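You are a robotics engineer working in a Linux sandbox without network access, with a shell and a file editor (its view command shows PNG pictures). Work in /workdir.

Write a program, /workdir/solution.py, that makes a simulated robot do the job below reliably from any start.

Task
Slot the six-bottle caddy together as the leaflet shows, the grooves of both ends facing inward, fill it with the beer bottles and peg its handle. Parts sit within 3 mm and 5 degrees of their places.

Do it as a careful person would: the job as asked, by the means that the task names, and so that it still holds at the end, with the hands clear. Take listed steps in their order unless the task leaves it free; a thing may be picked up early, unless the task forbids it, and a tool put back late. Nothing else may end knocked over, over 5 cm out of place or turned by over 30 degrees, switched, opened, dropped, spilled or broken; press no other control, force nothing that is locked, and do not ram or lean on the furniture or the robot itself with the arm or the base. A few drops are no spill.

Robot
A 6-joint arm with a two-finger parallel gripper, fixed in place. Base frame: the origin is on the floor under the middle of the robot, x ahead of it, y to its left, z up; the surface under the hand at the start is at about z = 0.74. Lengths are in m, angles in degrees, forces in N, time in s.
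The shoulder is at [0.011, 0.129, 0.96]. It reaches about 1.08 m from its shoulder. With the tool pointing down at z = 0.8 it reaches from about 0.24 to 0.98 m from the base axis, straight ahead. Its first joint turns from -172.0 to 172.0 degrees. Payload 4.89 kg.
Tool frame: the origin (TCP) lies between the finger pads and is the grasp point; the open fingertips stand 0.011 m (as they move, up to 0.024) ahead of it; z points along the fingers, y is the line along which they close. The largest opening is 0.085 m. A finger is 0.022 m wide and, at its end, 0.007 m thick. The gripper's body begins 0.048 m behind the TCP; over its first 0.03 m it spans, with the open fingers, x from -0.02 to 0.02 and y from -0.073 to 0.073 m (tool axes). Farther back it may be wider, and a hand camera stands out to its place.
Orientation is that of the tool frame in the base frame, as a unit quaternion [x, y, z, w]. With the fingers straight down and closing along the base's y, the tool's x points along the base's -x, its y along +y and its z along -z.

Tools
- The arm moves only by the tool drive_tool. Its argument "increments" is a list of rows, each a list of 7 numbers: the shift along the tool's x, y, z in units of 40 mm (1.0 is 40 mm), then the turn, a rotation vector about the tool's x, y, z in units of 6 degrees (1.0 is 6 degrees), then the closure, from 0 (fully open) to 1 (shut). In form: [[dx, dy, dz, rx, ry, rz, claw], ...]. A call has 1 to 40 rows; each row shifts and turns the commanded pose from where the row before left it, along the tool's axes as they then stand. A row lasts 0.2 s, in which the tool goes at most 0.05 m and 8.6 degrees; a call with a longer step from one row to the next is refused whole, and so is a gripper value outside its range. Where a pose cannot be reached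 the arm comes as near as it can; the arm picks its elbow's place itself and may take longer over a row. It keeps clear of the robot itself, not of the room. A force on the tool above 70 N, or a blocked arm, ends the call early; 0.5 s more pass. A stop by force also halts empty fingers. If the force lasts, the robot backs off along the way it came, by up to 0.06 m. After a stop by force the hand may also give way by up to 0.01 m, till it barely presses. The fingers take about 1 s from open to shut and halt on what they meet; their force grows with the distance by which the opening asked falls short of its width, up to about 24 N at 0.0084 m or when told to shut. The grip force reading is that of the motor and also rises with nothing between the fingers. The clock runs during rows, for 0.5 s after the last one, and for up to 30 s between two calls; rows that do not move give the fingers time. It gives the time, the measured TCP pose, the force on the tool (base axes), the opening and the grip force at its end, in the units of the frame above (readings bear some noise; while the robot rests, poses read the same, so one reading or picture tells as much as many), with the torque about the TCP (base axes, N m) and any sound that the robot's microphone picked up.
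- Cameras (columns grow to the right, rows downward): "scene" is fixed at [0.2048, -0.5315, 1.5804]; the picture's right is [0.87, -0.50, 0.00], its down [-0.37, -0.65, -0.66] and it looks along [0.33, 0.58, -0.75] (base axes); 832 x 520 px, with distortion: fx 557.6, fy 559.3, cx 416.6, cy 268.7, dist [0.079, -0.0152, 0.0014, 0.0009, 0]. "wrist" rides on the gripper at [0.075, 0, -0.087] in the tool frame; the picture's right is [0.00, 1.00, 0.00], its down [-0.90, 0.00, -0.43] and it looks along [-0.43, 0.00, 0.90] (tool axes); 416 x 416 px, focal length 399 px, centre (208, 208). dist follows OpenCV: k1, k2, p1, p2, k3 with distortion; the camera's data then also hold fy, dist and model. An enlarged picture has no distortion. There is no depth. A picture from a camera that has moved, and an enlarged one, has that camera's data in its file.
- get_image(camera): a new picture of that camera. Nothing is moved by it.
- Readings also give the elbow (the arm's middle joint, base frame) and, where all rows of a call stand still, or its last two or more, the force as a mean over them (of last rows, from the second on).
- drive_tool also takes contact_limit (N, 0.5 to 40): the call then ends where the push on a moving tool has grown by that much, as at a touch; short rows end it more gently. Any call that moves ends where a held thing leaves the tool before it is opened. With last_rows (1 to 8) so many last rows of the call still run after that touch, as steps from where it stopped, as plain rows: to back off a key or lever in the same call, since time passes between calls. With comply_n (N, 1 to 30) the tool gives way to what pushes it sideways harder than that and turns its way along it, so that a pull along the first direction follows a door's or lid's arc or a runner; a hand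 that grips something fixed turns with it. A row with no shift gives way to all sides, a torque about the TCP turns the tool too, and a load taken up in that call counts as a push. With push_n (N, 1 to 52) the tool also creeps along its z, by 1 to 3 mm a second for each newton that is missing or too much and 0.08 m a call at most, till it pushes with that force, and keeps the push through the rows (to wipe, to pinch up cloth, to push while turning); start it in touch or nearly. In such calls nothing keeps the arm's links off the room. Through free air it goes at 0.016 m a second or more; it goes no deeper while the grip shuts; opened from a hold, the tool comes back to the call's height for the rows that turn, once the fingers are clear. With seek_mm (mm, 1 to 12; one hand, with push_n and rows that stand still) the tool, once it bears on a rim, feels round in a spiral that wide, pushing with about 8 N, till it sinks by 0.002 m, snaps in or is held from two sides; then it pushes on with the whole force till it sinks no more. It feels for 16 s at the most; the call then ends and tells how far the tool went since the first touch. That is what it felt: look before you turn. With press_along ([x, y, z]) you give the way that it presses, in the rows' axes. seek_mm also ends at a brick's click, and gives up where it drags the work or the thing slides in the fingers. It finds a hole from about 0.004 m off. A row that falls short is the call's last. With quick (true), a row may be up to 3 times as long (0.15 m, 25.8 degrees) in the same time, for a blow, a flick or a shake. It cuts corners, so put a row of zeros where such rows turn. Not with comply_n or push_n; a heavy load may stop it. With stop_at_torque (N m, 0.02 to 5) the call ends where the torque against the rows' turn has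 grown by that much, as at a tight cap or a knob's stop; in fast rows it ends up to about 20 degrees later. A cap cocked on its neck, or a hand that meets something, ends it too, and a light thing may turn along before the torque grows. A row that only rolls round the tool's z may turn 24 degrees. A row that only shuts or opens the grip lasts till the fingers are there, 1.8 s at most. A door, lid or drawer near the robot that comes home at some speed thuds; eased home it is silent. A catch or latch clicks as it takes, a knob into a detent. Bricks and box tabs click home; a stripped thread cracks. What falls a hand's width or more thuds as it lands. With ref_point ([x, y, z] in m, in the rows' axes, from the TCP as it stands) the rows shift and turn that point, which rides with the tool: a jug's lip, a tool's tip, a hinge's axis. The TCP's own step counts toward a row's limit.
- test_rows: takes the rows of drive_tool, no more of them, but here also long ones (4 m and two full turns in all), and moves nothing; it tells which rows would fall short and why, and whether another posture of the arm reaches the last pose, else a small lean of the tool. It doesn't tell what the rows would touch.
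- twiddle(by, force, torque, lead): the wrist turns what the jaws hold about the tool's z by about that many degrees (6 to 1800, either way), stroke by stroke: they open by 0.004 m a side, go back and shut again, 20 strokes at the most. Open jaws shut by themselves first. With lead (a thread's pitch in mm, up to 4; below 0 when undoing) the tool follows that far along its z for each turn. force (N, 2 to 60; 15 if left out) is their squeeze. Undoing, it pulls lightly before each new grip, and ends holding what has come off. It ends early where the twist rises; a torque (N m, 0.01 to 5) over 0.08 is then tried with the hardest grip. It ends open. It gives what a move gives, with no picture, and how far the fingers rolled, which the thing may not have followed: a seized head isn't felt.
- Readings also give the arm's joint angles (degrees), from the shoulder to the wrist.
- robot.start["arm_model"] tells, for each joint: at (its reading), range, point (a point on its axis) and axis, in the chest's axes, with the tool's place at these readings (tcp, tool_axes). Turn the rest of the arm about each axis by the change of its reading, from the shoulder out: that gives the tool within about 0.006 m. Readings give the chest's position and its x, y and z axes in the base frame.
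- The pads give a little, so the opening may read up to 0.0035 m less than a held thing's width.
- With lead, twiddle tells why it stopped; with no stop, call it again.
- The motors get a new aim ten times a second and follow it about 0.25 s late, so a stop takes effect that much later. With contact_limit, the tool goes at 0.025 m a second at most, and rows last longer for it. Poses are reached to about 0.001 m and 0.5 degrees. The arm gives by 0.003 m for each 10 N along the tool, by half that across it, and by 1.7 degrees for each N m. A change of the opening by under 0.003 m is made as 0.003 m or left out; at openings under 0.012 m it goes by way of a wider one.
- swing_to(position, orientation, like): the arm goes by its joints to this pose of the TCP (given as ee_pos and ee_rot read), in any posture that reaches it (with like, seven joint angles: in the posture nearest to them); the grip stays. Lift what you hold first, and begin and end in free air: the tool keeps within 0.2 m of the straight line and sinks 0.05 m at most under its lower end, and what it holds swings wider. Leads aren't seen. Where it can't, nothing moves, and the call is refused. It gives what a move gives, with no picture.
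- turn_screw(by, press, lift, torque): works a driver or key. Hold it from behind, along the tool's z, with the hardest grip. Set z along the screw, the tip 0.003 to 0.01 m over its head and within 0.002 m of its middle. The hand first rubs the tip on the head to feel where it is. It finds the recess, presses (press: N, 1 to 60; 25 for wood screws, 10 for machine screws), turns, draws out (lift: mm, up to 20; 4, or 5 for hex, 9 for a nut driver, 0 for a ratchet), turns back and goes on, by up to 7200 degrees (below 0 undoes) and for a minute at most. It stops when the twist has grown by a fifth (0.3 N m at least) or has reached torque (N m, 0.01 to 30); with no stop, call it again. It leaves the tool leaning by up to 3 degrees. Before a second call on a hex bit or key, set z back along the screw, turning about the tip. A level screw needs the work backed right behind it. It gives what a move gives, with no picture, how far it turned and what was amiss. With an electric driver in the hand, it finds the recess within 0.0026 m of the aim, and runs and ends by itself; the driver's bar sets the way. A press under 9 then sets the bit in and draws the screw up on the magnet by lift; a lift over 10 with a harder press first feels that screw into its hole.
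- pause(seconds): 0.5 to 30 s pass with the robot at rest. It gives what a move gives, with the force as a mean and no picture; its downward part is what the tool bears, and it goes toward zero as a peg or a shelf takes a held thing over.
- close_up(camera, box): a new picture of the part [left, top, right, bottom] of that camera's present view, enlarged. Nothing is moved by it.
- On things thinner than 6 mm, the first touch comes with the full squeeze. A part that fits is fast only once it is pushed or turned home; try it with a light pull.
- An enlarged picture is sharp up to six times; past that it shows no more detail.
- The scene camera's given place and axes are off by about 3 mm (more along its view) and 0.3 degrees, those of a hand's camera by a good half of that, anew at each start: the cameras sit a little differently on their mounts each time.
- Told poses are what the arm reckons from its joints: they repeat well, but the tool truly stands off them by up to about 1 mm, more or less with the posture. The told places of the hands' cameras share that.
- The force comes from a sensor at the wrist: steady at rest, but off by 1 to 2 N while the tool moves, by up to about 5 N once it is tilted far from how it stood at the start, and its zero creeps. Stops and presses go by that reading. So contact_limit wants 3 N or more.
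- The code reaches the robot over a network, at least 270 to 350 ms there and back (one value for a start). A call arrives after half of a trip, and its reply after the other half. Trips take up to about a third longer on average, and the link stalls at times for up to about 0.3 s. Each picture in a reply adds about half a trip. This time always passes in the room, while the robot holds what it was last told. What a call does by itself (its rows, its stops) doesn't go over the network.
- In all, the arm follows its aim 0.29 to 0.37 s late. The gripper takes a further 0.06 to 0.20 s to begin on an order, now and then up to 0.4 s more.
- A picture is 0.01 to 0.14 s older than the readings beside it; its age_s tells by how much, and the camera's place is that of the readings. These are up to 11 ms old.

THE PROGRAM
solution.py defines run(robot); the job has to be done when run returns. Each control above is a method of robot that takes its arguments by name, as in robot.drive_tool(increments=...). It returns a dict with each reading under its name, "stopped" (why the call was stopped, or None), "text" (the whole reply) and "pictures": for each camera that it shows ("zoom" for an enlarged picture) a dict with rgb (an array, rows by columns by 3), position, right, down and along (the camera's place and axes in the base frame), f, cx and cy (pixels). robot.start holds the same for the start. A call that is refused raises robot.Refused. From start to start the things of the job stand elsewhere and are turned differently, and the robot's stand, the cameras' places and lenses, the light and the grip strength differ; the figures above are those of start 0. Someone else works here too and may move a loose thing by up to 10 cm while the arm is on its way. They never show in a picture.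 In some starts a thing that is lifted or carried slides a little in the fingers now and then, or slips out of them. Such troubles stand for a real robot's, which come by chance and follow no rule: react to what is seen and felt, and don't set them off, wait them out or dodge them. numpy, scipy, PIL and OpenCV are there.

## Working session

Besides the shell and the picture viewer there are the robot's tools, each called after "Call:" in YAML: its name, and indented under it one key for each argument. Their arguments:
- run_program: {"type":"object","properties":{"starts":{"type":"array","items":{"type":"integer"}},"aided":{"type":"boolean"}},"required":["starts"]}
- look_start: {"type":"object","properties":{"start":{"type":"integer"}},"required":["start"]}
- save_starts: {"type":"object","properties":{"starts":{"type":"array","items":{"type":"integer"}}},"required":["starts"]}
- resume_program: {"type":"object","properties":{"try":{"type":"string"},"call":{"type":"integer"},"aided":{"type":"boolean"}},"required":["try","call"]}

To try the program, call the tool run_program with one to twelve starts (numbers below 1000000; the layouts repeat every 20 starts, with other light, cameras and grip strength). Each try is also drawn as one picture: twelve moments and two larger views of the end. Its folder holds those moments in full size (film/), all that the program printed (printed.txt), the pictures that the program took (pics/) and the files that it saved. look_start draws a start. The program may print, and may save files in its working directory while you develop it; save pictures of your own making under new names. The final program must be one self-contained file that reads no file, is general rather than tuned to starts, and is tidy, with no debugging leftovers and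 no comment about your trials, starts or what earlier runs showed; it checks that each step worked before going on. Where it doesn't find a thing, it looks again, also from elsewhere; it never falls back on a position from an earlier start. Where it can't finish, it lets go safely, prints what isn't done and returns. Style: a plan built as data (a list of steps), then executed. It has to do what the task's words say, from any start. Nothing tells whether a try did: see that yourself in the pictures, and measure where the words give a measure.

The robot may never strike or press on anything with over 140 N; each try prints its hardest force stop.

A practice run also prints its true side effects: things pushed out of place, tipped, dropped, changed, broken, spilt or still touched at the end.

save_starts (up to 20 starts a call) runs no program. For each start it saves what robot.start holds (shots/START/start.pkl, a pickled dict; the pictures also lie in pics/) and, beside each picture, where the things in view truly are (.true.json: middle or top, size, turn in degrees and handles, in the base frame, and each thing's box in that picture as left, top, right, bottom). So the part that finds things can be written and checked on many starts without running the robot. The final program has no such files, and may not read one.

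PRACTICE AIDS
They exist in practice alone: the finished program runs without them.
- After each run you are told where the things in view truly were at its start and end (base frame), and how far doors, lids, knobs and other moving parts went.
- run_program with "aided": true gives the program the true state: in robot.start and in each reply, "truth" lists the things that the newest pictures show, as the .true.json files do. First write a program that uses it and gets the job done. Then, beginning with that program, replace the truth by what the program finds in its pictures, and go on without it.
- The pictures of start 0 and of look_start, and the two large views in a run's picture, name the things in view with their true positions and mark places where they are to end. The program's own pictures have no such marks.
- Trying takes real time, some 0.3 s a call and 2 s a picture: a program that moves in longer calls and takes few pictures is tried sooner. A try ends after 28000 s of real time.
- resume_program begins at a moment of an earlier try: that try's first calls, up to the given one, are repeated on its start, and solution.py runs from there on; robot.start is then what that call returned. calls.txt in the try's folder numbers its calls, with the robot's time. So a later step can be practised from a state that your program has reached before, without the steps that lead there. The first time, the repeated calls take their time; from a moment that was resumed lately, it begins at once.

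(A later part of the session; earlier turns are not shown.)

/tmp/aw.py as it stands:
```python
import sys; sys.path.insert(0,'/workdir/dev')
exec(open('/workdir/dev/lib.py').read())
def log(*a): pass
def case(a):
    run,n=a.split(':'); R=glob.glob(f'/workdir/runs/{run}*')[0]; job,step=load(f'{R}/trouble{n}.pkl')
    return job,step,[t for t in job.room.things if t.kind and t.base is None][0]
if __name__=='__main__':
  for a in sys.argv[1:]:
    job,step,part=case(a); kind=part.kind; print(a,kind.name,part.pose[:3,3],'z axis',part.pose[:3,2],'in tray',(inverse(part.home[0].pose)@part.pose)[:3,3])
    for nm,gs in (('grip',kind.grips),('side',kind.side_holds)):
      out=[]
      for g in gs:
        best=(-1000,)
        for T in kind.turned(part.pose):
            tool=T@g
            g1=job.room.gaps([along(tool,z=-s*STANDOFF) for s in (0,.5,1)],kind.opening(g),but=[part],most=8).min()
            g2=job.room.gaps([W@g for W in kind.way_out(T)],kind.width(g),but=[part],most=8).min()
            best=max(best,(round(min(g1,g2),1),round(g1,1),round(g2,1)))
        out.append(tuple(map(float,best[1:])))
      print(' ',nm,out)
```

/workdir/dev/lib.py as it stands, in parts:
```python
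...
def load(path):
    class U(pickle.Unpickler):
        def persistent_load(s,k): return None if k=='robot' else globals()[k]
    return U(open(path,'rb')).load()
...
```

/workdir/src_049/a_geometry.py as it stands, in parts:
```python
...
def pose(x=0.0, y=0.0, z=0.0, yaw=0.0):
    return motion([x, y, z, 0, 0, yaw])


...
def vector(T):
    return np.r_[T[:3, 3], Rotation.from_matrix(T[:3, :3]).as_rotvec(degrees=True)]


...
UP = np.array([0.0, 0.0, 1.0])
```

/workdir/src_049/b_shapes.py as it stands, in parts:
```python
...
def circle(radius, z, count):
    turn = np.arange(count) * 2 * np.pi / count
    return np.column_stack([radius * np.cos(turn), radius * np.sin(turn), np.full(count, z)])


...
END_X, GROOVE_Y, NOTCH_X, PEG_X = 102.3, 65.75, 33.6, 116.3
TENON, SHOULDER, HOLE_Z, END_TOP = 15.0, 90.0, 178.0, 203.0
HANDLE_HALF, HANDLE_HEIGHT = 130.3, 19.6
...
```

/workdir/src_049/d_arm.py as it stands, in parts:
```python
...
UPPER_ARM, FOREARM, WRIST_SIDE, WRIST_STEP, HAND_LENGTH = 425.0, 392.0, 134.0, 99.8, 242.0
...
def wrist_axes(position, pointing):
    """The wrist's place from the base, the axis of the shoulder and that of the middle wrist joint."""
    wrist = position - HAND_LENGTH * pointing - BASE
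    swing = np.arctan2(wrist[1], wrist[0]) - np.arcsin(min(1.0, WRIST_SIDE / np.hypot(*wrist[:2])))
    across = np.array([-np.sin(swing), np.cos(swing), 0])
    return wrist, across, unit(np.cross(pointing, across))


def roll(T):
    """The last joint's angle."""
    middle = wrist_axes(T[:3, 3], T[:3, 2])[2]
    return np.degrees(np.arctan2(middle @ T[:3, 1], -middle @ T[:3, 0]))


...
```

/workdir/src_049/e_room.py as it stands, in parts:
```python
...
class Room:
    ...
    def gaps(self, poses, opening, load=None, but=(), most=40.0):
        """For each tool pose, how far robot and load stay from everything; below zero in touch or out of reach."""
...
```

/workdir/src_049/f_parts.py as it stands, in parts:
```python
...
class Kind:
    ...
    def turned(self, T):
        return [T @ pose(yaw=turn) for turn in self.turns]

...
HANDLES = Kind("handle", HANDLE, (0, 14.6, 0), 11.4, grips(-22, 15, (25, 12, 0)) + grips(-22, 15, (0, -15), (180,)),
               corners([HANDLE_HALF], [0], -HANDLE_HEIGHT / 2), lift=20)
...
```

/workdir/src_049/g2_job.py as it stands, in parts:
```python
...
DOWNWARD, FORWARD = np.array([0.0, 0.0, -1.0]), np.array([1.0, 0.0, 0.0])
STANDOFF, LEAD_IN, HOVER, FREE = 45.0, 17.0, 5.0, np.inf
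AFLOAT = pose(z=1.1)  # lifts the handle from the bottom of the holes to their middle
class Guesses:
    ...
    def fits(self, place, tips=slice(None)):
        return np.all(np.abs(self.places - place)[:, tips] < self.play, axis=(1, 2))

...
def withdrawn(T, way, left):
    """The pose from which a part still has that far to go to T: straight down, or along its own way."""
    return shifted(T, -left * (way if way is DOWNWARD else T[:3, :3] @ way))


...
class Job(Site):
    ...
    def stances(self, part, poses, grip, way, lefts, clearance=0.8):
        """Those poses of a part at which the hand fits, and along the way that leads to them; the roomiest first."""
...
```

```bash
cd /workdir; cat dev/show.py | head -30; python3 dev/show.py 050_start143 687 688 694 695; awk '/^STEP 18/{p=1} /^STEP 19/{p=0} p' runs/050_start143/log.txt | cut -c1-300 | tail -22
```

```text
# usage: show.py run n [n ...]: pictures with the last fit that used them
import sys,pickle,glob,cv2,numpy as np
run=glob.glob(f'/workdir/runs/{sys.argv[1]}*')[0]; want=[int(a) for a in sys.argv[2:]]
f=open(run+'/fits.pkl','rb'); last={}
while True:
    try: recs=pickle.load(f)
    except Exception: break
    for n in {n for n,_ in recs}: last[n]=[p for m,p in recs if m==n]
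order=[int(l) for l in open(run+'/order.txt')]; files=dict(zip(order[::-1],sorted(glob.glob(run+'/pics/*.png'),key=lambda f:int(f.split('/')[-1].split('_')[0]))[::-1]))
ims=[]; k=1.5 if len(want)<=4 else 1
for n in want:
    im=cv2.imread(files[n]); im=cv2.resize(im,None,fx=k,fy=k,interpolation=cv2.INTER_CUBIC)
    for P,c in zip(last.get(n,[]),[(0,255,0),(255,255,0),(255,0,255)]*9):
        for p in P: cv2.circle(im,(int((p[0]*k-.5)*16),int((p[1]*k-.5)*16)),12,c,-1,cv2.LINE_AA,4)
    cv2.putText(im,str(n),(4,16),0,.5,(0,255,255)); s=416*k/im.shape[0] if im.shape[0]==im.shape[1] else 416*k*1.3/im.shape[1]; im=cv2.resize(im,None,fx=s,fy=s,interpolation=cv2.INTER_AREA); cv=np.zeros((int(416*k)+1,int(416*k*1.3)+2,3),np.uint8); cv[:im.shape[0],:im.shape[1]]=im; ims.append(cv)
c=2 if len(want)<=4 else 3
c=min(c,len(ims))
while len(ims)%c: ims.append(np.zeros_like(ims[0]))
cv2.imwrite('/workdir/view/p.png',np.vstack([np.hstack(ims[i:i+c]) for i in range(0,len(ims),c)]))
  fit [660, 661] [ 0.37  0.11 -0.01  0.01 -0.01 -0.04] [ 0.37 -0.03 -0.03  0.01  0.02 -0.05] sup [0.64 0.79 0.97 0.95] [ 41 547 117 113] 0.4s
   d662 t1278 r4 [395.   -5.  954.3] F [ 1.1 -0.4 -1.2] M [-0.04  0.03  0.02] w14.9    
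  align 662 [ 0.27  0.17 -0.16]
   d663 t1280 r2 [402.5  -3.  954.3] F [ 0.7 -0.6 -1.1] M [-0.02  0.02  0.02] w14.9    
   d664 t1281 r1 [403.6  -2.2 954.4] F [ 0.6 -0.6 -0.7] M [-0.04  0.05 -0.01] w14.9    
   d665 t1282 r1 [404.4  -2.  954.5] F [ 0.2 -1.4 -1.1] M [-0.14  0.09 -0.06] w14.9    
   d666 t1284 r1 [406.7  -1.8 954.1] F [ 0.5 -1.  -1.5] M [-0.12  0.02 -0.08] w14.9    
   d667 t1285 r1 [407.4  -1.8 954. ] F [ 0.3 -0.8 -0.8] M [-0.13  0.04 -0.09] w14.9    
   d668 t1286 r1 [409.3  -0.6 954.9] F [ 0.1 -1.1 -1. ] M [-0.17  0.05 -0.13] w14.9    
   d669 t1287 r1 [410.7   0.  954.5] F [ 0.4 -1.4 -0.5] M [-0.14 -0.01 -0.12] w14.9    
   d670 t1289 r1 [412.    0.4 954.2] F [ 0.3 -1.2 -0.7] M [-0.15  0.04 -0.14] w14.9    
   d671 t1290 r1 [413.8   0.4 954.9] F [ 0.5 -0.7 -0.8] M [-0.11  0.06 -0.09] w14.9    
   d672 t1291 r1 [415.    1.  954.7] F [ 0.3 -1.1 -0.6] M [-0.14  0.06 -0.09] w14.9    
   d673 t1292 r1 [416.5   1.5 954.6] F [ 0.6 -1.2 -0.4] M [-0.17  0.03 -0.12] w14.9    
  feel [] level 238.6 left 220.8 miss [-220.81   -0.24    0.65] felt [0.   0.14 0.42 0.24 0.   0.  ]
   d674 t1299 r30 [530.9  34.5 954.5] F [-0.3 -1.  -1.6] M [-0.15  0.09 -0.02] w14.9 {'contact_limit': 5}   
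  advance 102.3 -> 101.8
  fit [675, 676] [ 0.09 -0.26 -0.34  0.01 -0.    0.18] [-0.01  0.07 -0.   -0.01 -0.07  0.  ] [ 0.1  -0.05  0.    0.02  0.45  0.02] [ 0.02 -0.01 -0.03  0.   -0.12 -0.07] sup [0.77 0.84 0.   0.85 0.83 0.84 0.96 0.82] [ 84 190   0 130 160  67  73  52] 0.4s
   d677 t1303 r2 [535.7  36.1 954.5] F [ 0.5 -0.9 -1. ] M [-0.1   0.08  0.01] w14.9 {'contact_limit': 4}   
  fit [678, 679] [-0.02  0.16 -0.24  0.01  0.   -0.05] [-0.01  0.06 -0.   -0.01 -0.1   0.  ] [ 0.05 -0.03  0.    0.02  0.26  0.03] [ 0.07 -0.02 -0.05  0.   -0.14 -0.04] sup [0.76 0.83 0.   0.86 0.84 0.88 0.96 0.85] [ 86 183   0 129 164  69  76  52] 0.4s
   d680 t1307 r1 [535.7  36.1 954.6] F [ 0.2 -0.4 -0.6] M [-0.02  0.01  0.02] w25.9    
   d681 t1310 r6 [527.3  33.9 998.9] F [ 0.7 -0.4 -0.8] M [-0.02  0.02  0.01] w25.9    
```

View /workdir/view/p.png

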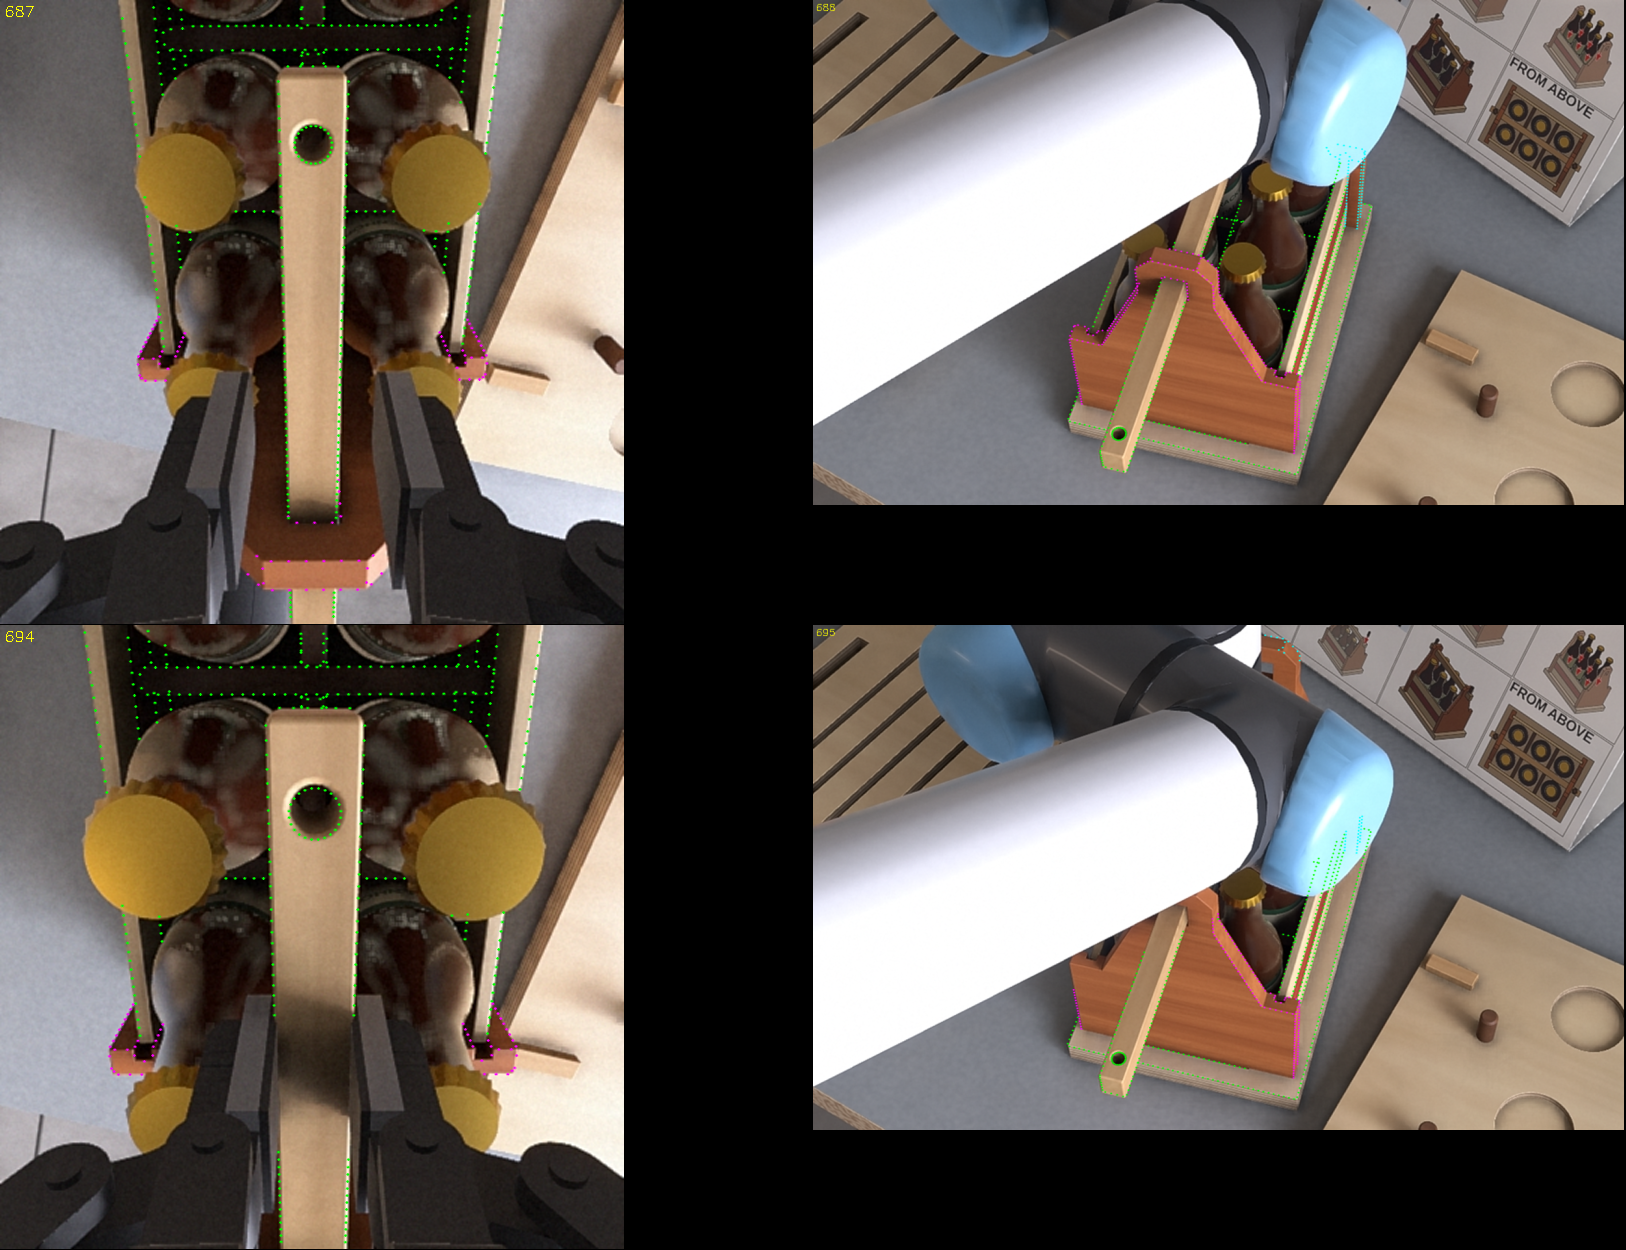

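```bash
cd /workdir; awk '/^STEP 19/{p=1} p' runs/050_start136/log.txt | grep -vE "^   d|^  align" | cut -c1-250 | awk '/TROUBLE 858/{exit} 1' | grep -vE "^  fit" | head -60; awk '/^STEP 20/{p=1} p' runs/050_start136/log.txt | grep -E "^  fit" | head -8 | cut -c1-300
```

```text
STEP 19 handle, second end call 598 real 1359 cpu 107
  holes [0.91 5.21] [-96.81  -0.28   2.17   0.03  -1.59   0.79]
  advance 39.0 -> 38.6
  feel [0] level 34.0 left 20.3 miss [-20.27   0.03   0.13] felt [0. 0. 0. 0. 0. 0.]
  feel [0] level 34.0 left 20.3 miss [-20.29  -0.13   0.01] felt [ 0.   -0.5  -0.37  0.23  0.    0.  ]
  feel [0] level 34.0 left 22.7 miss [-22.72  -0.36  -0.77] felt [ 0.   -0.42  0.47  0.06  0.    0.  ]
  feel [0] level 34.0 left 22.7 miss [-22.67   0.11   0.45] felt [-0.    0.38 -0.88  0.03  0.    0.  ]
  feel [0] level 34.0 left 22.9 miss [-22.94   0.01   0.22] felt [0.  0.2 1.1 0.1 0.  0. ]
  feel [0] level 34.0 left 22.3 miss [-22.31  -0.18  -0.07] felt [ 0.   -0.21 -1.24 -0.01  0.    0.  ]
  feel [0] level 34.0 left 20.2 miss [-20.15  -0.69  -0.1 ] felt [-0.    1.04  0.53 -0.02  0.    0.  ]
  feel [0] level 34.0 left 22.9 miss [-22.87  -0.32  -0.3 ] felt [ 0.   -1.03  0.96 -0.07  0.    0.  ]
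  feel [0] level 34.0 left 22.7 miss [-22.67  -0.97   0.39] felt [ 0.    0.52 -2.21 -0.13  0.    0.  ]
TROUBLE 730 Trouble('the handle does not go in')
  holes [2.79 8.39] [-33.58  -0.1   -7.8    0.07   6.54   0.15]
  feel [] level 34.0 left 16.1 miss [-16.06  -0.31  -0.22] felt [0. 0. 0. 0. 0. 0.]
  advance 0.0 -> -0.4
  holes [1.5  0.78] [[ 2.02 -0.49  0.46]]
  holes [ 0.31 -0.38] [-0.79 -0.25 -0.37 -0.35 -0.21 -0.04]
STEP 20 peg call 774 real 1709 cpu 141
  choose [705.79 -39.84 788.01] grip [0] roll 13
  feel [0] level 15.5 left 15.5 miss [ 0.23 -0.01 15.49] felt [0. 0. 0. 0. 0. 0.]
  feel [0] level 15.5 left 15.4 miss [ 0.25  0.31 15.35] felt [-0.33 -0.2  -0.    0.    0.    0.11]
  feel [0] level 15.5 left 14.8 miss [ 0.31  0.01 14.84] felt [-0.25 -0.58 -0.    0.    0.   -0.05]
  feel [0] level 15.5 left 15.0 miss [ 0.2  -0.12 15.04] felt [-0.3   0.94  0.    0.    0.   -0.29]
  feel [0] level 15.5 left 15.0 miss [ 0.29  0.41 14.99] felt [ 0.81  0.12  0.    0.    0.   -0.23]
  feel [0] level 15.5 left 15.0 miss [ 0.06 -0.1  14.99] felt [-0.98 -0.35  0.    0.    0.   -0.09]
  feel [0] level 15.5 left 14.9 miss [ 0.09 -0.17 14.89] felt [ 0.96 -0.5  -0.    0.    0.    0.2 ]
  feel [0] level 15.5 left 15.0 miss [-0.01 -0.   15.03] felt [ 0.67  0.95  0.    0.    0.   -0.36]
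  feel [0] level 15.5 left 15.0 miss [ 0.16 -0.15 15.02] felt [ 0.24 -0.71 -0.    0.    0.    0.28]
  fit [776, 777] [ 0.91  1.29  0.35  0.   -0.01 -0.02] sup [0.97 0.68] [ 87 270] 0.1s
  fit [776, 777] [ 0.83  1.27  0.43  0.01 -0.01 -0.02] sup [0.97 0.57] [ 87 269] 0.1s
  fit [778] [ 0.8  -1.03  0.01  0.    0.   -0.  ] sup [0.95] [54] 0.0s
  fit [780] [-0.35  0.16 -0.06  0.    0.   -0.  ] sup [0.91] [62] 0.0s
  fit [785, 786] [-0.12  0.17  0.06  0.01  0.01  0.01] [ 0.01  0.01 -0.    0.02  0.02  0.  ] [ 0.08  0.01  0.   -0.02  0.13 -0.06] [-0.   -0.24 -0.01  0.05  0.02 -0.  ] sup [0.88 0.91 0.   0.88 0.94 0.89 0.92 0.81] [187 418   0 234 174 168  36  34] 0.4s
  fit [788, 789] [ 0.3   0.31  0.15  0.02 -0.01  0.05] [0.01 0.02 0.   0.01 0.07 0.  ] [ 0.05  0.12  0.   -0.03  0.02  0.02] [-0.19 -0.16  0.04 -0.    0.01  0.13] [ 0.04  0.19  0.06  0.06 -0.11 -0.  ] sup [0.9  0.94 0.   0.88 0.94 0.92 0.58 0.8  0.86 0.69] [243 298   0 234  96 169 108 133  34  10] 0
  fit [793, 794] [ 0.06 -0.09  0.16  0.01 -0.01  0.01] [ 0.01  0.02 -0.    0.02 -0.02  0.  ] [ 0.05  0.1   0.01 -0.03  0.05  0.06] [-0.71  0.09  0.07 -0.    0.01  0.  ] [-0.04  0.17  0.02  0.06 -0.02 -0.  ] sup [0.9  0.95 0.   0.89 0.94 0.92 0.74 0.78 0.8  0.44] [242 298   0 234  86 169  91 133  34 
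  fit [802, 803] [-0.38  0.05  0.42  0.01 -0.   -0.05] [ 0.01  0.    0.    0.02  0.02 -0.  ] [-0.1   0.09 -0.   -0.03 -0.09 -0.01] [-0.39  0.31  0.03  0.    0.   -0.17] [-0.02  0.19  0.03  0.05 -0.04 -0.  ] sup [0.88 0.95 0.   0.88 0.93 0.95 0.87 0.72 0.85 0.44] [245 298   0 235  85 168  87 133  34 
```

```bash
cd /workdir; awk '/^STEP 18/{p=1} p' runs/050_start140/log.txt | cut -c1-250 | head -24; tail -30 runs/050_start140/log.txt | cut -c1-200
```

```text
STEP 18 handle, first end call 606 real 1298 cpu 118
  choose [570.33 -87.89 789.58] grip [0] roll -31
   d607 t1215 r1 [552.7  84.  971.4] F [-0.1  0.  -1.4] M [ 0.   -0.03 -0.02] w26.0    
   d608 t1220 r22 [520.  -88.4 837.3] F [-1.1 -0.2 -0.6] M [ 0.03 -0.01 -0.  ] w26.0    
  fit [609, 610] [ 0.5  -0.94 -0.34 -0.    0.03 -0.12] sup [0.79 0.64] [303 472] 0.3s
  fit [609, 610] [ 0.48 -0.93 -0.33 -0.    0.03 -0.11] sup [0.78 0.65] [303 472] 0.2s
  fit [611] [ 0.09 -0.   -0.15  0.    0.    0.03] sup [0.95] [254] 0.1s
   d612 t1226 r10 [540.3 -88.3 795.1] F [-0.9 -0.2 -1. ] M [ 0.02 -0.01 -0.01] w26.0 {'contact_limit': 6}   
  fit [613] [ 0.15 -0.11 -0.01  0.    0.    0.02] sup [0.98] [227] 0.1s
   d614 t1228 r1 [540.2 -88.2 795.1] F [-1.1 -0.3 -0.6] M [ 0.03 -0.03 -0.01] w15.2    
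   d615 t1230 r5 [540.4 -88.4 814.6] F [-0.6  0.6 -2.5] M [ 0.04  0.03 -0.03] w14.8    
   d617 t1236 r23 [ 372.4  -15.3 1007. ] F [-1.1  0.1 -2.3] M [0.04 0.04 0.03] w14.8    
  fit [618, 619] [ 1.35 -0.22  0.31  0.02  0.    0.07] [-0.56  0.59  0.21  0.    0.02 -0.04] sup [0.88 0.86 0.93 0.89] [ 94 617 198 227] 0.3s
  rehold 618 show [-0.12 -0.25 -0.05]
  fit [618, 619] [ 0.3  -0.22  0.14  0.02  0.   -0.01] [-0.08 -0.   -0.01  0.    0.07 -0.01] sup [0.88 0.86 0.93 0.94] [ 94 617 201 228] 0.3s
TROUBLE 619 Trouble('no clear way for the hand')
   d622 t1241 r2 [ 375.5  -13.9 1007.1] F [-1.5 -0.3 -2. ] M [0.02 0.04 0.01] w14.8    
  fit [623, 624] [-0.27  0.05  0.02  0.01 -0.    0.01] [-0.05 -0.    0.01  0.    0.03  0.02] sup [0.89 0.85 0.93 0.94] [ 95 615 201 229] 0.6s
  rehold 623 show [-0.01  0.01 -0.01]
  fit [623, 624] [ 0.06 -0.06 -0.02  0.01  0.   -0.  ] [-0.03 -0.   -0.    0.    0.02 -0.  ] sup [0.87 0.85 0.93 0.94] [ 95 617 201 228] 0.3s
TROUBLE 624 Trouble('no clear way for the hand')
   d627 t1246 r2 [ 374.7  -14.6 1006.8] F [-1.4 -0.4 -2. ] M [0.02 0.05 0.02] w14.8    
  fit [628, 629] [ 0.2   0.13  0.02  0.02  0.   -0.01] [-0.02 -0.01  0.01  0.    0.02  0.01] sup [0.89 0.84 0.93 0.94] [ 93 613 201 228] 0.2s
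TROUBLE 629 Trouble('no clear way for the hand')
   d647 t1266 r2 [ 374.6  -14.3 1006.8] F [-1.  -0.4 -2.6] M [0.03 0.04 0.01] w14.8    
  fit [648, 649] [ 0.   -0.    0.08  0.02  0.   -0.02] [-0.01  0.01  0.01  0.    0.   -0.  ] sup [0.86 0.83 0.91 0.94] [ 93 613 201 228] 0.6s
TROUBLE 649 Trouble('no clear way for the hand')
   d652 t1270 r2 [ 374.7  -14.3 1006.7] F [-0.9 -0.5 -2.3] M [0.04 0.04 0.02] w14.8    
  fit [653, 654] [-0.04  0.22 -0.05  0.02 -0.    0.  ] [ 0.05 -0.01 -0.02  0.   -0.   -0.01] sup [0.82 0.83 0.93 0.95] [ 95 613 194 228] 0.3s
TROUBLE 654 Trouble('no clear way for the hand')
   d657 t1275 r2 [ 374.1  -13.6 1007.3] F [-0.6 -0.4 -2.1] M [0.03 0.04 0.01] w14.8    
  fit [658, 659] [-0.   -0.08 -0.03  0.02 -0.    0.01] [-0.01 -0.    0.01  0.   -0.04 -0.  ] sup [0.81 0.84 0.92 0.93] [ 95 616 187 227] 0.2s
  rehold 658 show [-0.    0.    0.01]
  fit [658, 659] [ 0.1  -0.11 -0.09  0.02 -0.   -0.02] [-0.04  0.   -0.01  0.    0.03 -0.  ] sup [0.83 0.85 0.92 0.94] [ 95 617 187 228] 0.3s
GAVE UP Trouble('no clear way for the hand')
END call 659 real 1386 cpu 131
   d660 t1282 r20 [538.7 -88.6 900.3] F [-1.5  0.3 -1.2] M [ 0.03 -0.01 -0.  ] w0.0  stopped in row 16: the held thing left the tool; the command {'heard': 'thud', 'stopped in row 16': 'the held thing
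FAILED Traceback (most recent call last):
  File "solution.py", line 1966, in run
    job.recover(None); job.withdraw(); robot.get_image(camera='scene')
                       ~~~~~~~~~~~~^^
  File "solution.py", line 1806, in withdraw
    for _ in self.tour((along(T, z=part.kind.lift + 10) @ inverse(hold) for T in part.kind.turned(tray.pose @ seat)), 0):
             ~~~~~~~~~^^^^^^^^^^^^^^^^^^^^^^^^^^^^^^^^^^^^^^^^^^^^^^^^^^^^^^^^^^^^^^^^^^^^^^^^^^^^^^^^^^^^^^^^^^^^^^^^^^
  File "solution.py", line 1072, in tour
    self.go(T)
    ~~~~~~~^^^
  File "solution.py", line 1061, in go
    if self.check(self.arm.drive(path)):
       ~~~~~~~~~~^^^^^^^^^^^^^^^^^^^^^^
  File "solution.py", line 1054, in check
    raise Missing(f"the {part.kind.name} slipped out of the fingers", part)
<run_path>.Missing: the handle slipped out of the fingers
```

```bash
cd /workdir; python3 dev/show.py 050_start136 602 603 793 794; cat > /tmp/r140.py <<'E'
exec(open('/tmp/aw.py').read().split("if __name__")[0])
job,step,part=case('050_start140:619')
f=job.floor.pose
seats=HANDLES.turned(pose(z=HOLE_Z + HANDLE_HEIGHT / 2) @ AFLOAT); lefts=(END_X,END_X + 6 + HANDLE_HALF+LEAD_IN)
part,hold=job.load
ends=job.stances(part,[f@s for s in seats],inverse(hold),FORWARD,lefts,-6); print(len(ends))
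for e in ends:
    g=withdrawn(e,FORWARD,lefts[1])@inverse(hold); print(vector(g),roll(g),job.room.gaps([job.arm.pose,g],15,job.load))
    wrist, across, middle = wrist_axes(g[:3, 3], g[:3, 2]); tip, ahead = wrist - WRIST_STEP * middle, np.cross(across, UP); print(np.hypot(tip @ ahead, tip[2]), tip@ahead, across@g[:3,2])
    for l in np.linspace(*lefts,6): print(l, job.room.gaps([withdrawn(e,FORWARD,l)@inverse(hold)],15,but=[part]))
    for i,gr in enumerate(HANDLES.grips): print(i,[len(job.stances(part,[f@s],gr,FORWARD,lefts,.8)) for s in seats])
E
OMP_NUM_THREADS=1 python3 /tmp/r140.py
```

```text
1
[372.3  -45.56 954.14 -36.6  151.22   8.12] -83.10293237371867 [40.   17.32]
231.1293366282289 99.54470025966548 0.41887180644232624
102.3 [6.35]
132.96 [37.01]
163.62 [40.]
194.28000000000003 [40.]
224.94 [40.]
255.60000000000002 [40.]
0 [1, 0]
1 [1, 0]
2 [1, 0]
3 [1, 0]
4 [1, 0]
```

View /workdir/view/p.png

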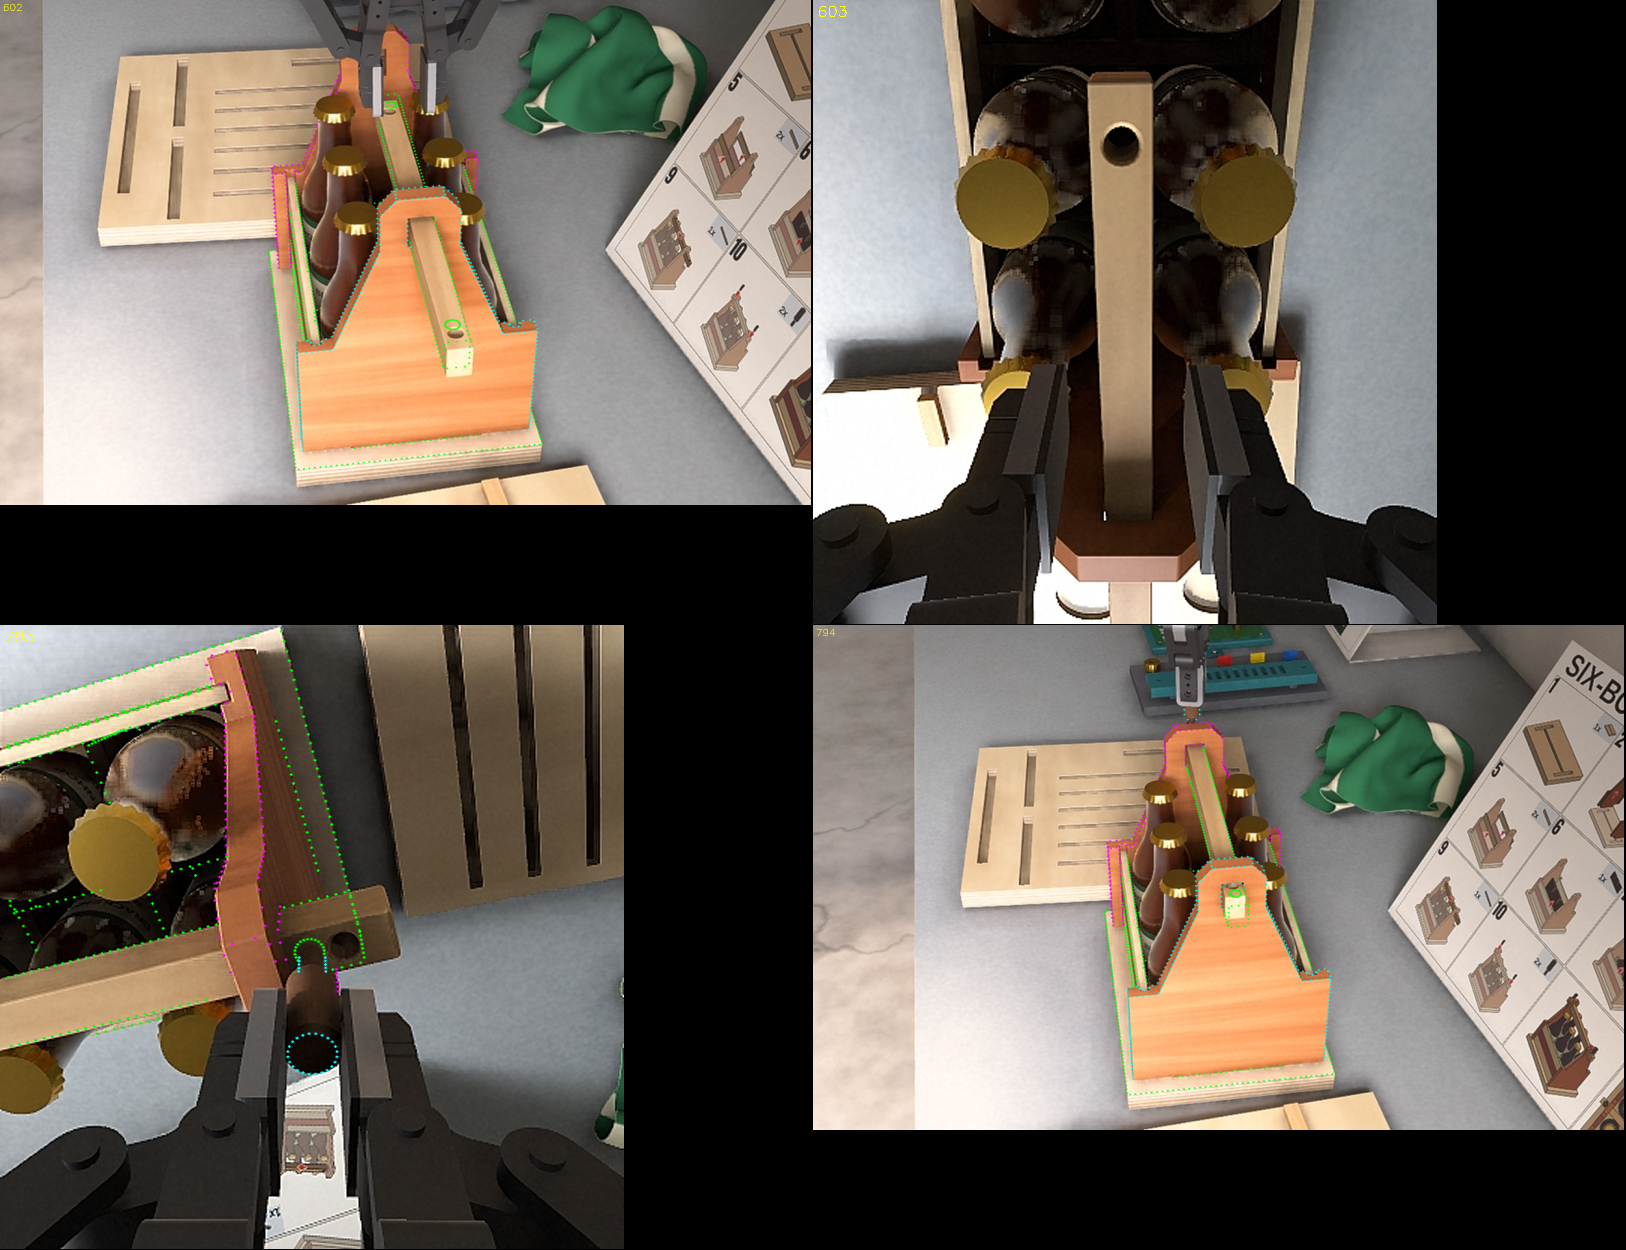

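```bash
cd /workdir; awk '/^STEP 19/{p=1} p' runs/050_start136/log.txt | cut -c1-330 | head -34; echo ...; awk '/^STEP 19/{p=1} p' runs/050_start136/log.txt | grep -B3 -A32 "TROUBLE 730" | cut -c1-330
```

```text
STEP 19 handle, second end call 598 real 1359 cpu 107
   d599 t1224 r38 [ 707.6  151.6 1001.4] F [ 0.   0.7 -0.2] M [ 0.01 -0.01  0.01] w25.9    
   d600 t1226 r1 [ 706.7  153.  1001.1] F [ 0.3  0.3 -0.2] M [ 0.02 -0.01  0.01] w25.9    
  fit [601, 602] [-0.   -0.03  0.14 -0.   -0.04  0.03] [ 0.05 -0.05 -0.01  0.04  0.23  0.04] [ 0.   -0.01  0.    0.   -0.   -0.01] sup [0.77 0.81 0.77 0.9  0.   0.92] [294 532  84 277   0 147] 0.4s
  fit [605, 606] [ 0.05 -0.22  0.22  0.02 -0.01 -0.01] [ 0.04  0.04 -0.    0.02  0.19  0.03] [ 0.02 -0.   -0.    0.01  0.3  -0.01] [-0.19 -0.17  0.    0.02 -0.95  0.27] sup [0.86 0.97 0.76 0.89 0.   0.88 0.98 0.72] [211 354  87 273   0 150 147 205] 1.0s
  holes [0.91 5.21] [-96.81  -0.28   2.17   0.03  -1.59   0.79]
   d607 t1233 r2 [ 707.2  149.9 1003.8] F [ 0.8 -0.2  0.2] M [ 0.01 -0.    0.01] w25.9    
  fit [608] [-0.09  0.15  0.    0.   -0.01  0.02] sup [0.98] [150] 0.1s
   d609 t1237 r10 [705.3 150.9 957.6] F [ 0.9  0.1 -0.2] M [ 0.03 -0.02  0.02] w25.9 {'contact_limit': 6}   
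  fit [610] [ 0.12 -0.1  -0.01  0.    0.04  0.02] sup [0.98] [140] 0.1s
   d611 t1240 r1 [705.4 151.2 957.8] F [1.1 0.2 0.2] M [ 0.02 -0.08  0.02] w14.7    
  fit [612, 613] [-0.4   0.07  0.16  0.01 -0.02 -0.1 ] [ 0.09  0.04 -0.01  0.02  0.25  0.02] [-0.   -0.03  0.    0.   -0.07 -0.01] [-0.85 -0.17 -0.06  0.    0.14 -0.02] sup [0.87 0.97 0.76 0.9  0.   0.91 0.97 0.82] [222 353  47 273   0 118 106 153] 0.5s
   d614 t1244 r5 [707.  152.  955.6] F [-0.5  0.1  2.3] M [-0.13  0.18 -0.06] w14.7    
  align 615 [ 0.03 -0.13 -0.02]
   d616 t1248 r15 [710.6 209.9 955.1] F [ 0.6 -0.4  0.1] M [ 0.08  0.02 -0.03] w14.7 {'contact_limit': 4.0}   
  advance 39.0 -> 38.6
  fit [617, 618] [ 1.15  0.21  0.    0.02 -0.01  0.05] [0.01 0.01 0.   0.02 0.16 0.  ] [-0.1   0.01  0.   -0.01 -0.11  0.05] [-0.84 -0.16  0.06  0.    0.33 -0.07] sup [0.79 0.97 0.   0.91 0.77 0.89 0.97 0.73] [135 352   0 277 104 123 107 150] 0.7s
   d619 t1253 r4 [709.8 211.1 955.2] F [ 1.6 -0.4  0.7] M [ 0.09 -0.04  0.01] w14.7    
  align 619 [0.36 0.33 0.03]
   d620 t1254 r2 [710.4 218.5 954.8] F [ 0.9  0.  -0.1] M [ 0.04 -0.02  0.01] w14.7    
   d621 t1255 r1 [710.7 220.4 955.1] F [ 0.5 -0.4 -0.1] M [ 0.11 -0.02 -0.01] w14.7    
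   d622 t1256 r1 [710.  221.5 954.8] F [ 1.3 -0.5 -0.1] M [ 0.06 -0.04  0.02] w14.7    
   d623 t1258 r1 [710.5 223.5 955.2] F [ 0.8 -0.8 -0.2] M [ 0.1  -0.02 -0.  ] w14.7    
   d624 t1259 r1 [710.6 224.2 955.1] F [ 1.2 -0.9  0.3] M [-0.02 -0.02 -0.  ] w14.7    
   d625 t1260 r1 [711.  225.6 955.3] F [ 0.1 -0.9  0. ] M [-0.11  0.05  0.03] w14.7    
   d626 t1261 r1 [711.  226.6 955. ] F [ 0.  -1.4 -0.1] M [-0.22  0.04  0.04] w14.7    
   d627 t1263 r1 [711.  228.2 955.2] F [ 0.9 -2.8 -0.1] M [-0.31 -0.12 -0.02] w14.7    
   d628 t1264 r1 [711.1 229.4 955.2] F [ 0.2 -3.7  0.1] M [-0.44  0.12  0.04] w14.7    
  feel [0] level 34.0 left 20.3 miss [-20.27   0.03   0.13] felt [0. 0. 0. 0. 0. 0.]
   d629 t1266 r7 [710.1 211.7 955.3] F [0.9 0.7 0.2] M [ 0.27 -0.02  0.03] w14.7    
  fit [630, 631] [-0.43 -0.1  -0.07  0.04 -0.    0.  ] [-0.01 -0.04 -0.    0.02  0.06  0.01] [-0.03  0.03 -0.   -0.04 -0.03 -0.03] [-0.83 -0.15  0.06  0.    0.15 -0.11] sup [0.84 0.97 0.   0.92 0.73 0.93 0.97 0.73] [ 97 362   0 277 118 123 106 151] 0.6s
   d632 t1271 r4 [711.  210.5 954.8] F [0.2 0.6 0. ] M [ 0.04  0.04 -0.03] w14.7    
   d633 t1272 r4 [709.9 210.4 954.7] F [0.6 0.4 0.4] M [ 0.1  -0.01  0.02] w14.7    
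   d634 t1274 r4 [711.  210.4 954.3] F [0. 0. 0.] M [ 0.06  0.04 -0.03] w14.7    
...
   d729 t1409 r1 [711.6 227.9 952.9] F [-0.9 -2.5  0.2] M [-0.58  0.16 -0.01] w14.7    
  feel [0] level 34.0 left 22.7 miss [-22.67  -0.97   0.39] felt [ 0.    0.52 -2.21 -0.13  0.    0.  ]
   d730 t1411 r6 [710.6 212.8 953.1] F [0.2 1.8 1.4] M [-0.11  0.02  0.01] w14.7    
TROUBLE 730 Trouble('the handle does not go in')
   d733 t1413 r2 [710.6 210.2 953. ] F [0.5 3.2 1.8] M [ 0.13 -0.02  0.02] w14.7    
   d734 t1415 r19 [710.1 206.3 953.3] F [0.8 3.9 2.8] M [ 0.45 -0.05  0.04] w14.7 {'contact_limit': 5} stopped in row 5: the force on the tool changed by as much a {'stopped in row 5': "the force on the tool changed by as much as was asked; the commanded pose now lies on the row's line, as far along as the tool got"} 
   d735 t1417 r1 [709.9 206.2 953.6] F [0.8 0.4 0.1] M [ 0.02 -0.    0.01] w25.9    
   d736 t1419 r6 [710.2 204.4 997. ] F [ 0.5  0.1 -0.9] M [ 0.01 -0.01 -0.  ] w25.9    
   d737 t1421 r2 [710.3 201.7 999.9] F [ 0.2  0.4 -0.5] M [ 0.01 -0.02  0.01] w25.9    
  fit [738, 739] [-0.65  0.32  0.22  0.02 -0.01 -0.1 ] [ 0.01  0.08 -0.    0.    0.03  0.01] [ 0.02 -0.    0.   -0.02  0.04  0.01] sup [0.68 0.77 0.83 0.89 0.84 0.93] [287 541  15 282  16 171] 0.4s
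  fit [738, 739] [-0.65  0.32  0.21  0.03 -0.01 -0.1 ] [ 0.01  0.08 -0.    0.    0.03  0.01] [ 0.03 -0.01  0.   -0.02  0.03  0.01] sup [0.68 0.76 0.83 0.89 0.84 0.93] [287 541  15 282  16 170] 0.6s
  fit [742, 743] [-0.03  0.11  0.48  0.02 -0.01  0.01] [ 0.01  0.1  -0.    0.01  0.02 -0.  ] [-0.   -0.01 -0.   -0.01  0.03 -0.02] [ 0.05 -0.19  0.02  0.02  0.06  0.07] sup [0.81 0.96 0.82 0.9  0.84 0.96 0.88 0.79] [150 361  14 277  16 175 186 202] 0.5s
  holes [2.79 8.39] [-33.58  -0.1   -7.8    0.07   6.54   0.15]
   d744 t1430 r3 [711.1 221.4 984.2] F [0.6 0.3 0.1] M [ 0.01 -0.01  0.03] w25.9    
  fit [745] [-1.3   0.04  0.01  0.   -0.02 -0.07] sup [0.87] [169] 0.0s
   d746 t1433 r10 [710.3 215.1 939.7] F [1.1 0.2 0.3] M [ 0.01 -0.    0.03] w25.9 {'contact_limit': 6}   
  fit [747] [-0.15 -0.09  0.01  0.   -0.03  0.02] sup [0.86] [140] 0.0s
   d748 t1436 r1 [710.3 215.1 939.9] F [1.  0.2 0. ] M [-0.    0.03  0.01] w14.7    
  fit [749, 750] [-1.04 -0.21  0.32  0.02 -0.01 -0.02] [ 0.01  0.09 -0.    0.    0.11  0.01] [-0.03  0.01 -0.   -0.02 -0.42 -0.01] [ 0.06 -0.12  0.12  0.    0.17 -0.04] sup [0.77 0.97 0.   0.9  0.82 0.94 0.79 0.75] [ 82 361   0 277  25 123 110 146] 0.6s
   d751 t1441 r8 [710.3 212.8 954.9] F [ 1.1 -0.1 -0.8] M [ 0.03 -0.04 -0.01] w14.7    
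  align 752 [ 0.32  0.56 -0.28]
  fit [753, 754] [ 1.53 -0.04 -0.06  0.03 -0.01 -0.01] [0.02 0.07 0.   0.   0.09 0.  ] [-0.11 -0.01  0.   -0.05 -0.03  0.03] [ 0.33 -0.11  0.12  0.    0.15 -0.03] sup [0.64 0.97 0.   0.89 0.92 0.91 0.86 0.72] [ 78 352   0 277 123 124 110 149] 0.6s
  fit [753, 754] [ 1.33 -0.29 -0.24  0.03 -0.02  0.08] [-0.06  0.07 -0.01  0.   -0.33 -0.  ] [-0.12 -0.02  0.   -0.04 -0.08  0.02] [ 0.59 -0.14  0.25  0.    1.49 -0.19] sup [0.59 0.87 0.   0.87 0.9  0.92 0.82 0.87] [ 77 351   0 273 125 124 108 157] 0.8s
   d755 t1447 r5 [710.6 210.3 955.2] F [ 1.   0.5 -0.3] M [ 0.03 -0.01  0.  ] w14.7    
  align 755 [-0.28 -0.26 -0.02]
   d756 t1448 r2 [711.  218.5 954.8] F [ 0.5  0.2 -1.3] M [ 0.04 -0.03  0.01] w14.7    
   d757 t1450 r1 [711.1 220.1 955.2] F [ 0.6  0.2 -0.2] M [0.01 0.02 0.  ] w14.7    
   d758 t1451 r1 [711.2 221.2 955. ] F [ 0.3 -0.1  0. ] M [ 0.03  0.1  -0.  ] w14.7    
   d759 t1452 r1 [711.5 223.1 954.8] F [-0.5 -0.7  0.1] M [ 0.03  0.16 -0.  ] w14.7    
   d760 t1453 r1 [711.5 224.2 954.7] F [-0.7 -0.6  0.3] M [ 0.01  0.13 -0.01] w14.7    
   d761 t1454 r1 [711.5 225.9 955.2] F [-0.7 -0.1 -0.4] M [ 0.01  0.14 -0.01] w14.7    
   d762 t1456 r1 [711.6 227.5 955. ] F [-0.6 -0.7 -0.6] M [0.01 0.11 0.02] w14.7    
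   d763 t1457 r1 [711.7 228.7 954.8] F [-0.7 -0.6  0.2] M [0.01 0.09 0.04] w14.7    
   d764 t1458 r1 [711.8 230.6 955.2] F [-0.6 -0.5 -1.9] M [-0.12  0.16  0.01] w14.7    
   d765 t1459 r1 [711.8 231.6 954.9] F [-0.4 -0.2  0. ] M [0.01 0.11 0.01] w14.7    
   d766 t1460 r1 [712.  233.5 955.1] F [ 0.1 -0.8 -1.1] M [-0.06  0.07 -0.02] w14.7    
```

```bash
cd /workdir; cat > /tmp/z.py <<'E'
# usage: z.py run n:x0,y0,x1,y1 ... crop with last fit
import sys,pickle,glob,cv2,numpy as np
run=glob.glob(f'/workdir/runs/{sys.argv[1]}*')[0]
f=open(run+'/fits.pkl','rb'); last={}
while True:
    try: recs=pickle.load(f)
    except Exception: break
    for n in {n for n,_ in recs}: last[n]=[p for m,p in recs if m==n]
order=[int(l) for l in open(run+'/order.txt')]; files=dict(zip(order[::-1],sorted(glob.glob(run+'/pics/*.png'),key=lambda f:int(f.split('/')[-1].split('_')[0]))[::-1]))
ims=[]
for a in sys.argv[2:]:
    n,m=(a+':25').split(':')[:2]; n=int(n); m=int(m); im=cv2.imread(files[n]); P=last[n][-1]
    lo=np.maximum(P.min(0)-m,0).astype(int); hi=(P.max(0)+m).astype(int); im=im[lo[1]:hi[1],lo[0]:hi[0]]
    k=min(900/im.shape[0],520/im.shape[1]); im=cv2.resize(im,None,fx=k,fy=k,interpolation=cv2.INTER_CUBIC)
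    for P,c in zip(last[n],[(0,255,0),(255,255,0),(255,0,255),(0,0,255)]*9):
        for p in P-lo: cv2.circle(im,(int((p[0]*k-.5)*16),int((p[1]*k-.5)*16)),18,c,-1,cv2.LINE_AA,4)
    cv2.putText(im,str(n),(4,16),0,.5,(0,255,255)); ims.append(im)
H=max(i.shape[0] for i in ims)
cv2.imwrite('/workdir/view/p.png',np.hstack([np.pad(i,((0,H-i.shape[0]),(0,4),(0,0))) for i in ims]))
E
python3 /tmp/z.py 050_start136 606 618 617 754
```

```text
(no output)
```

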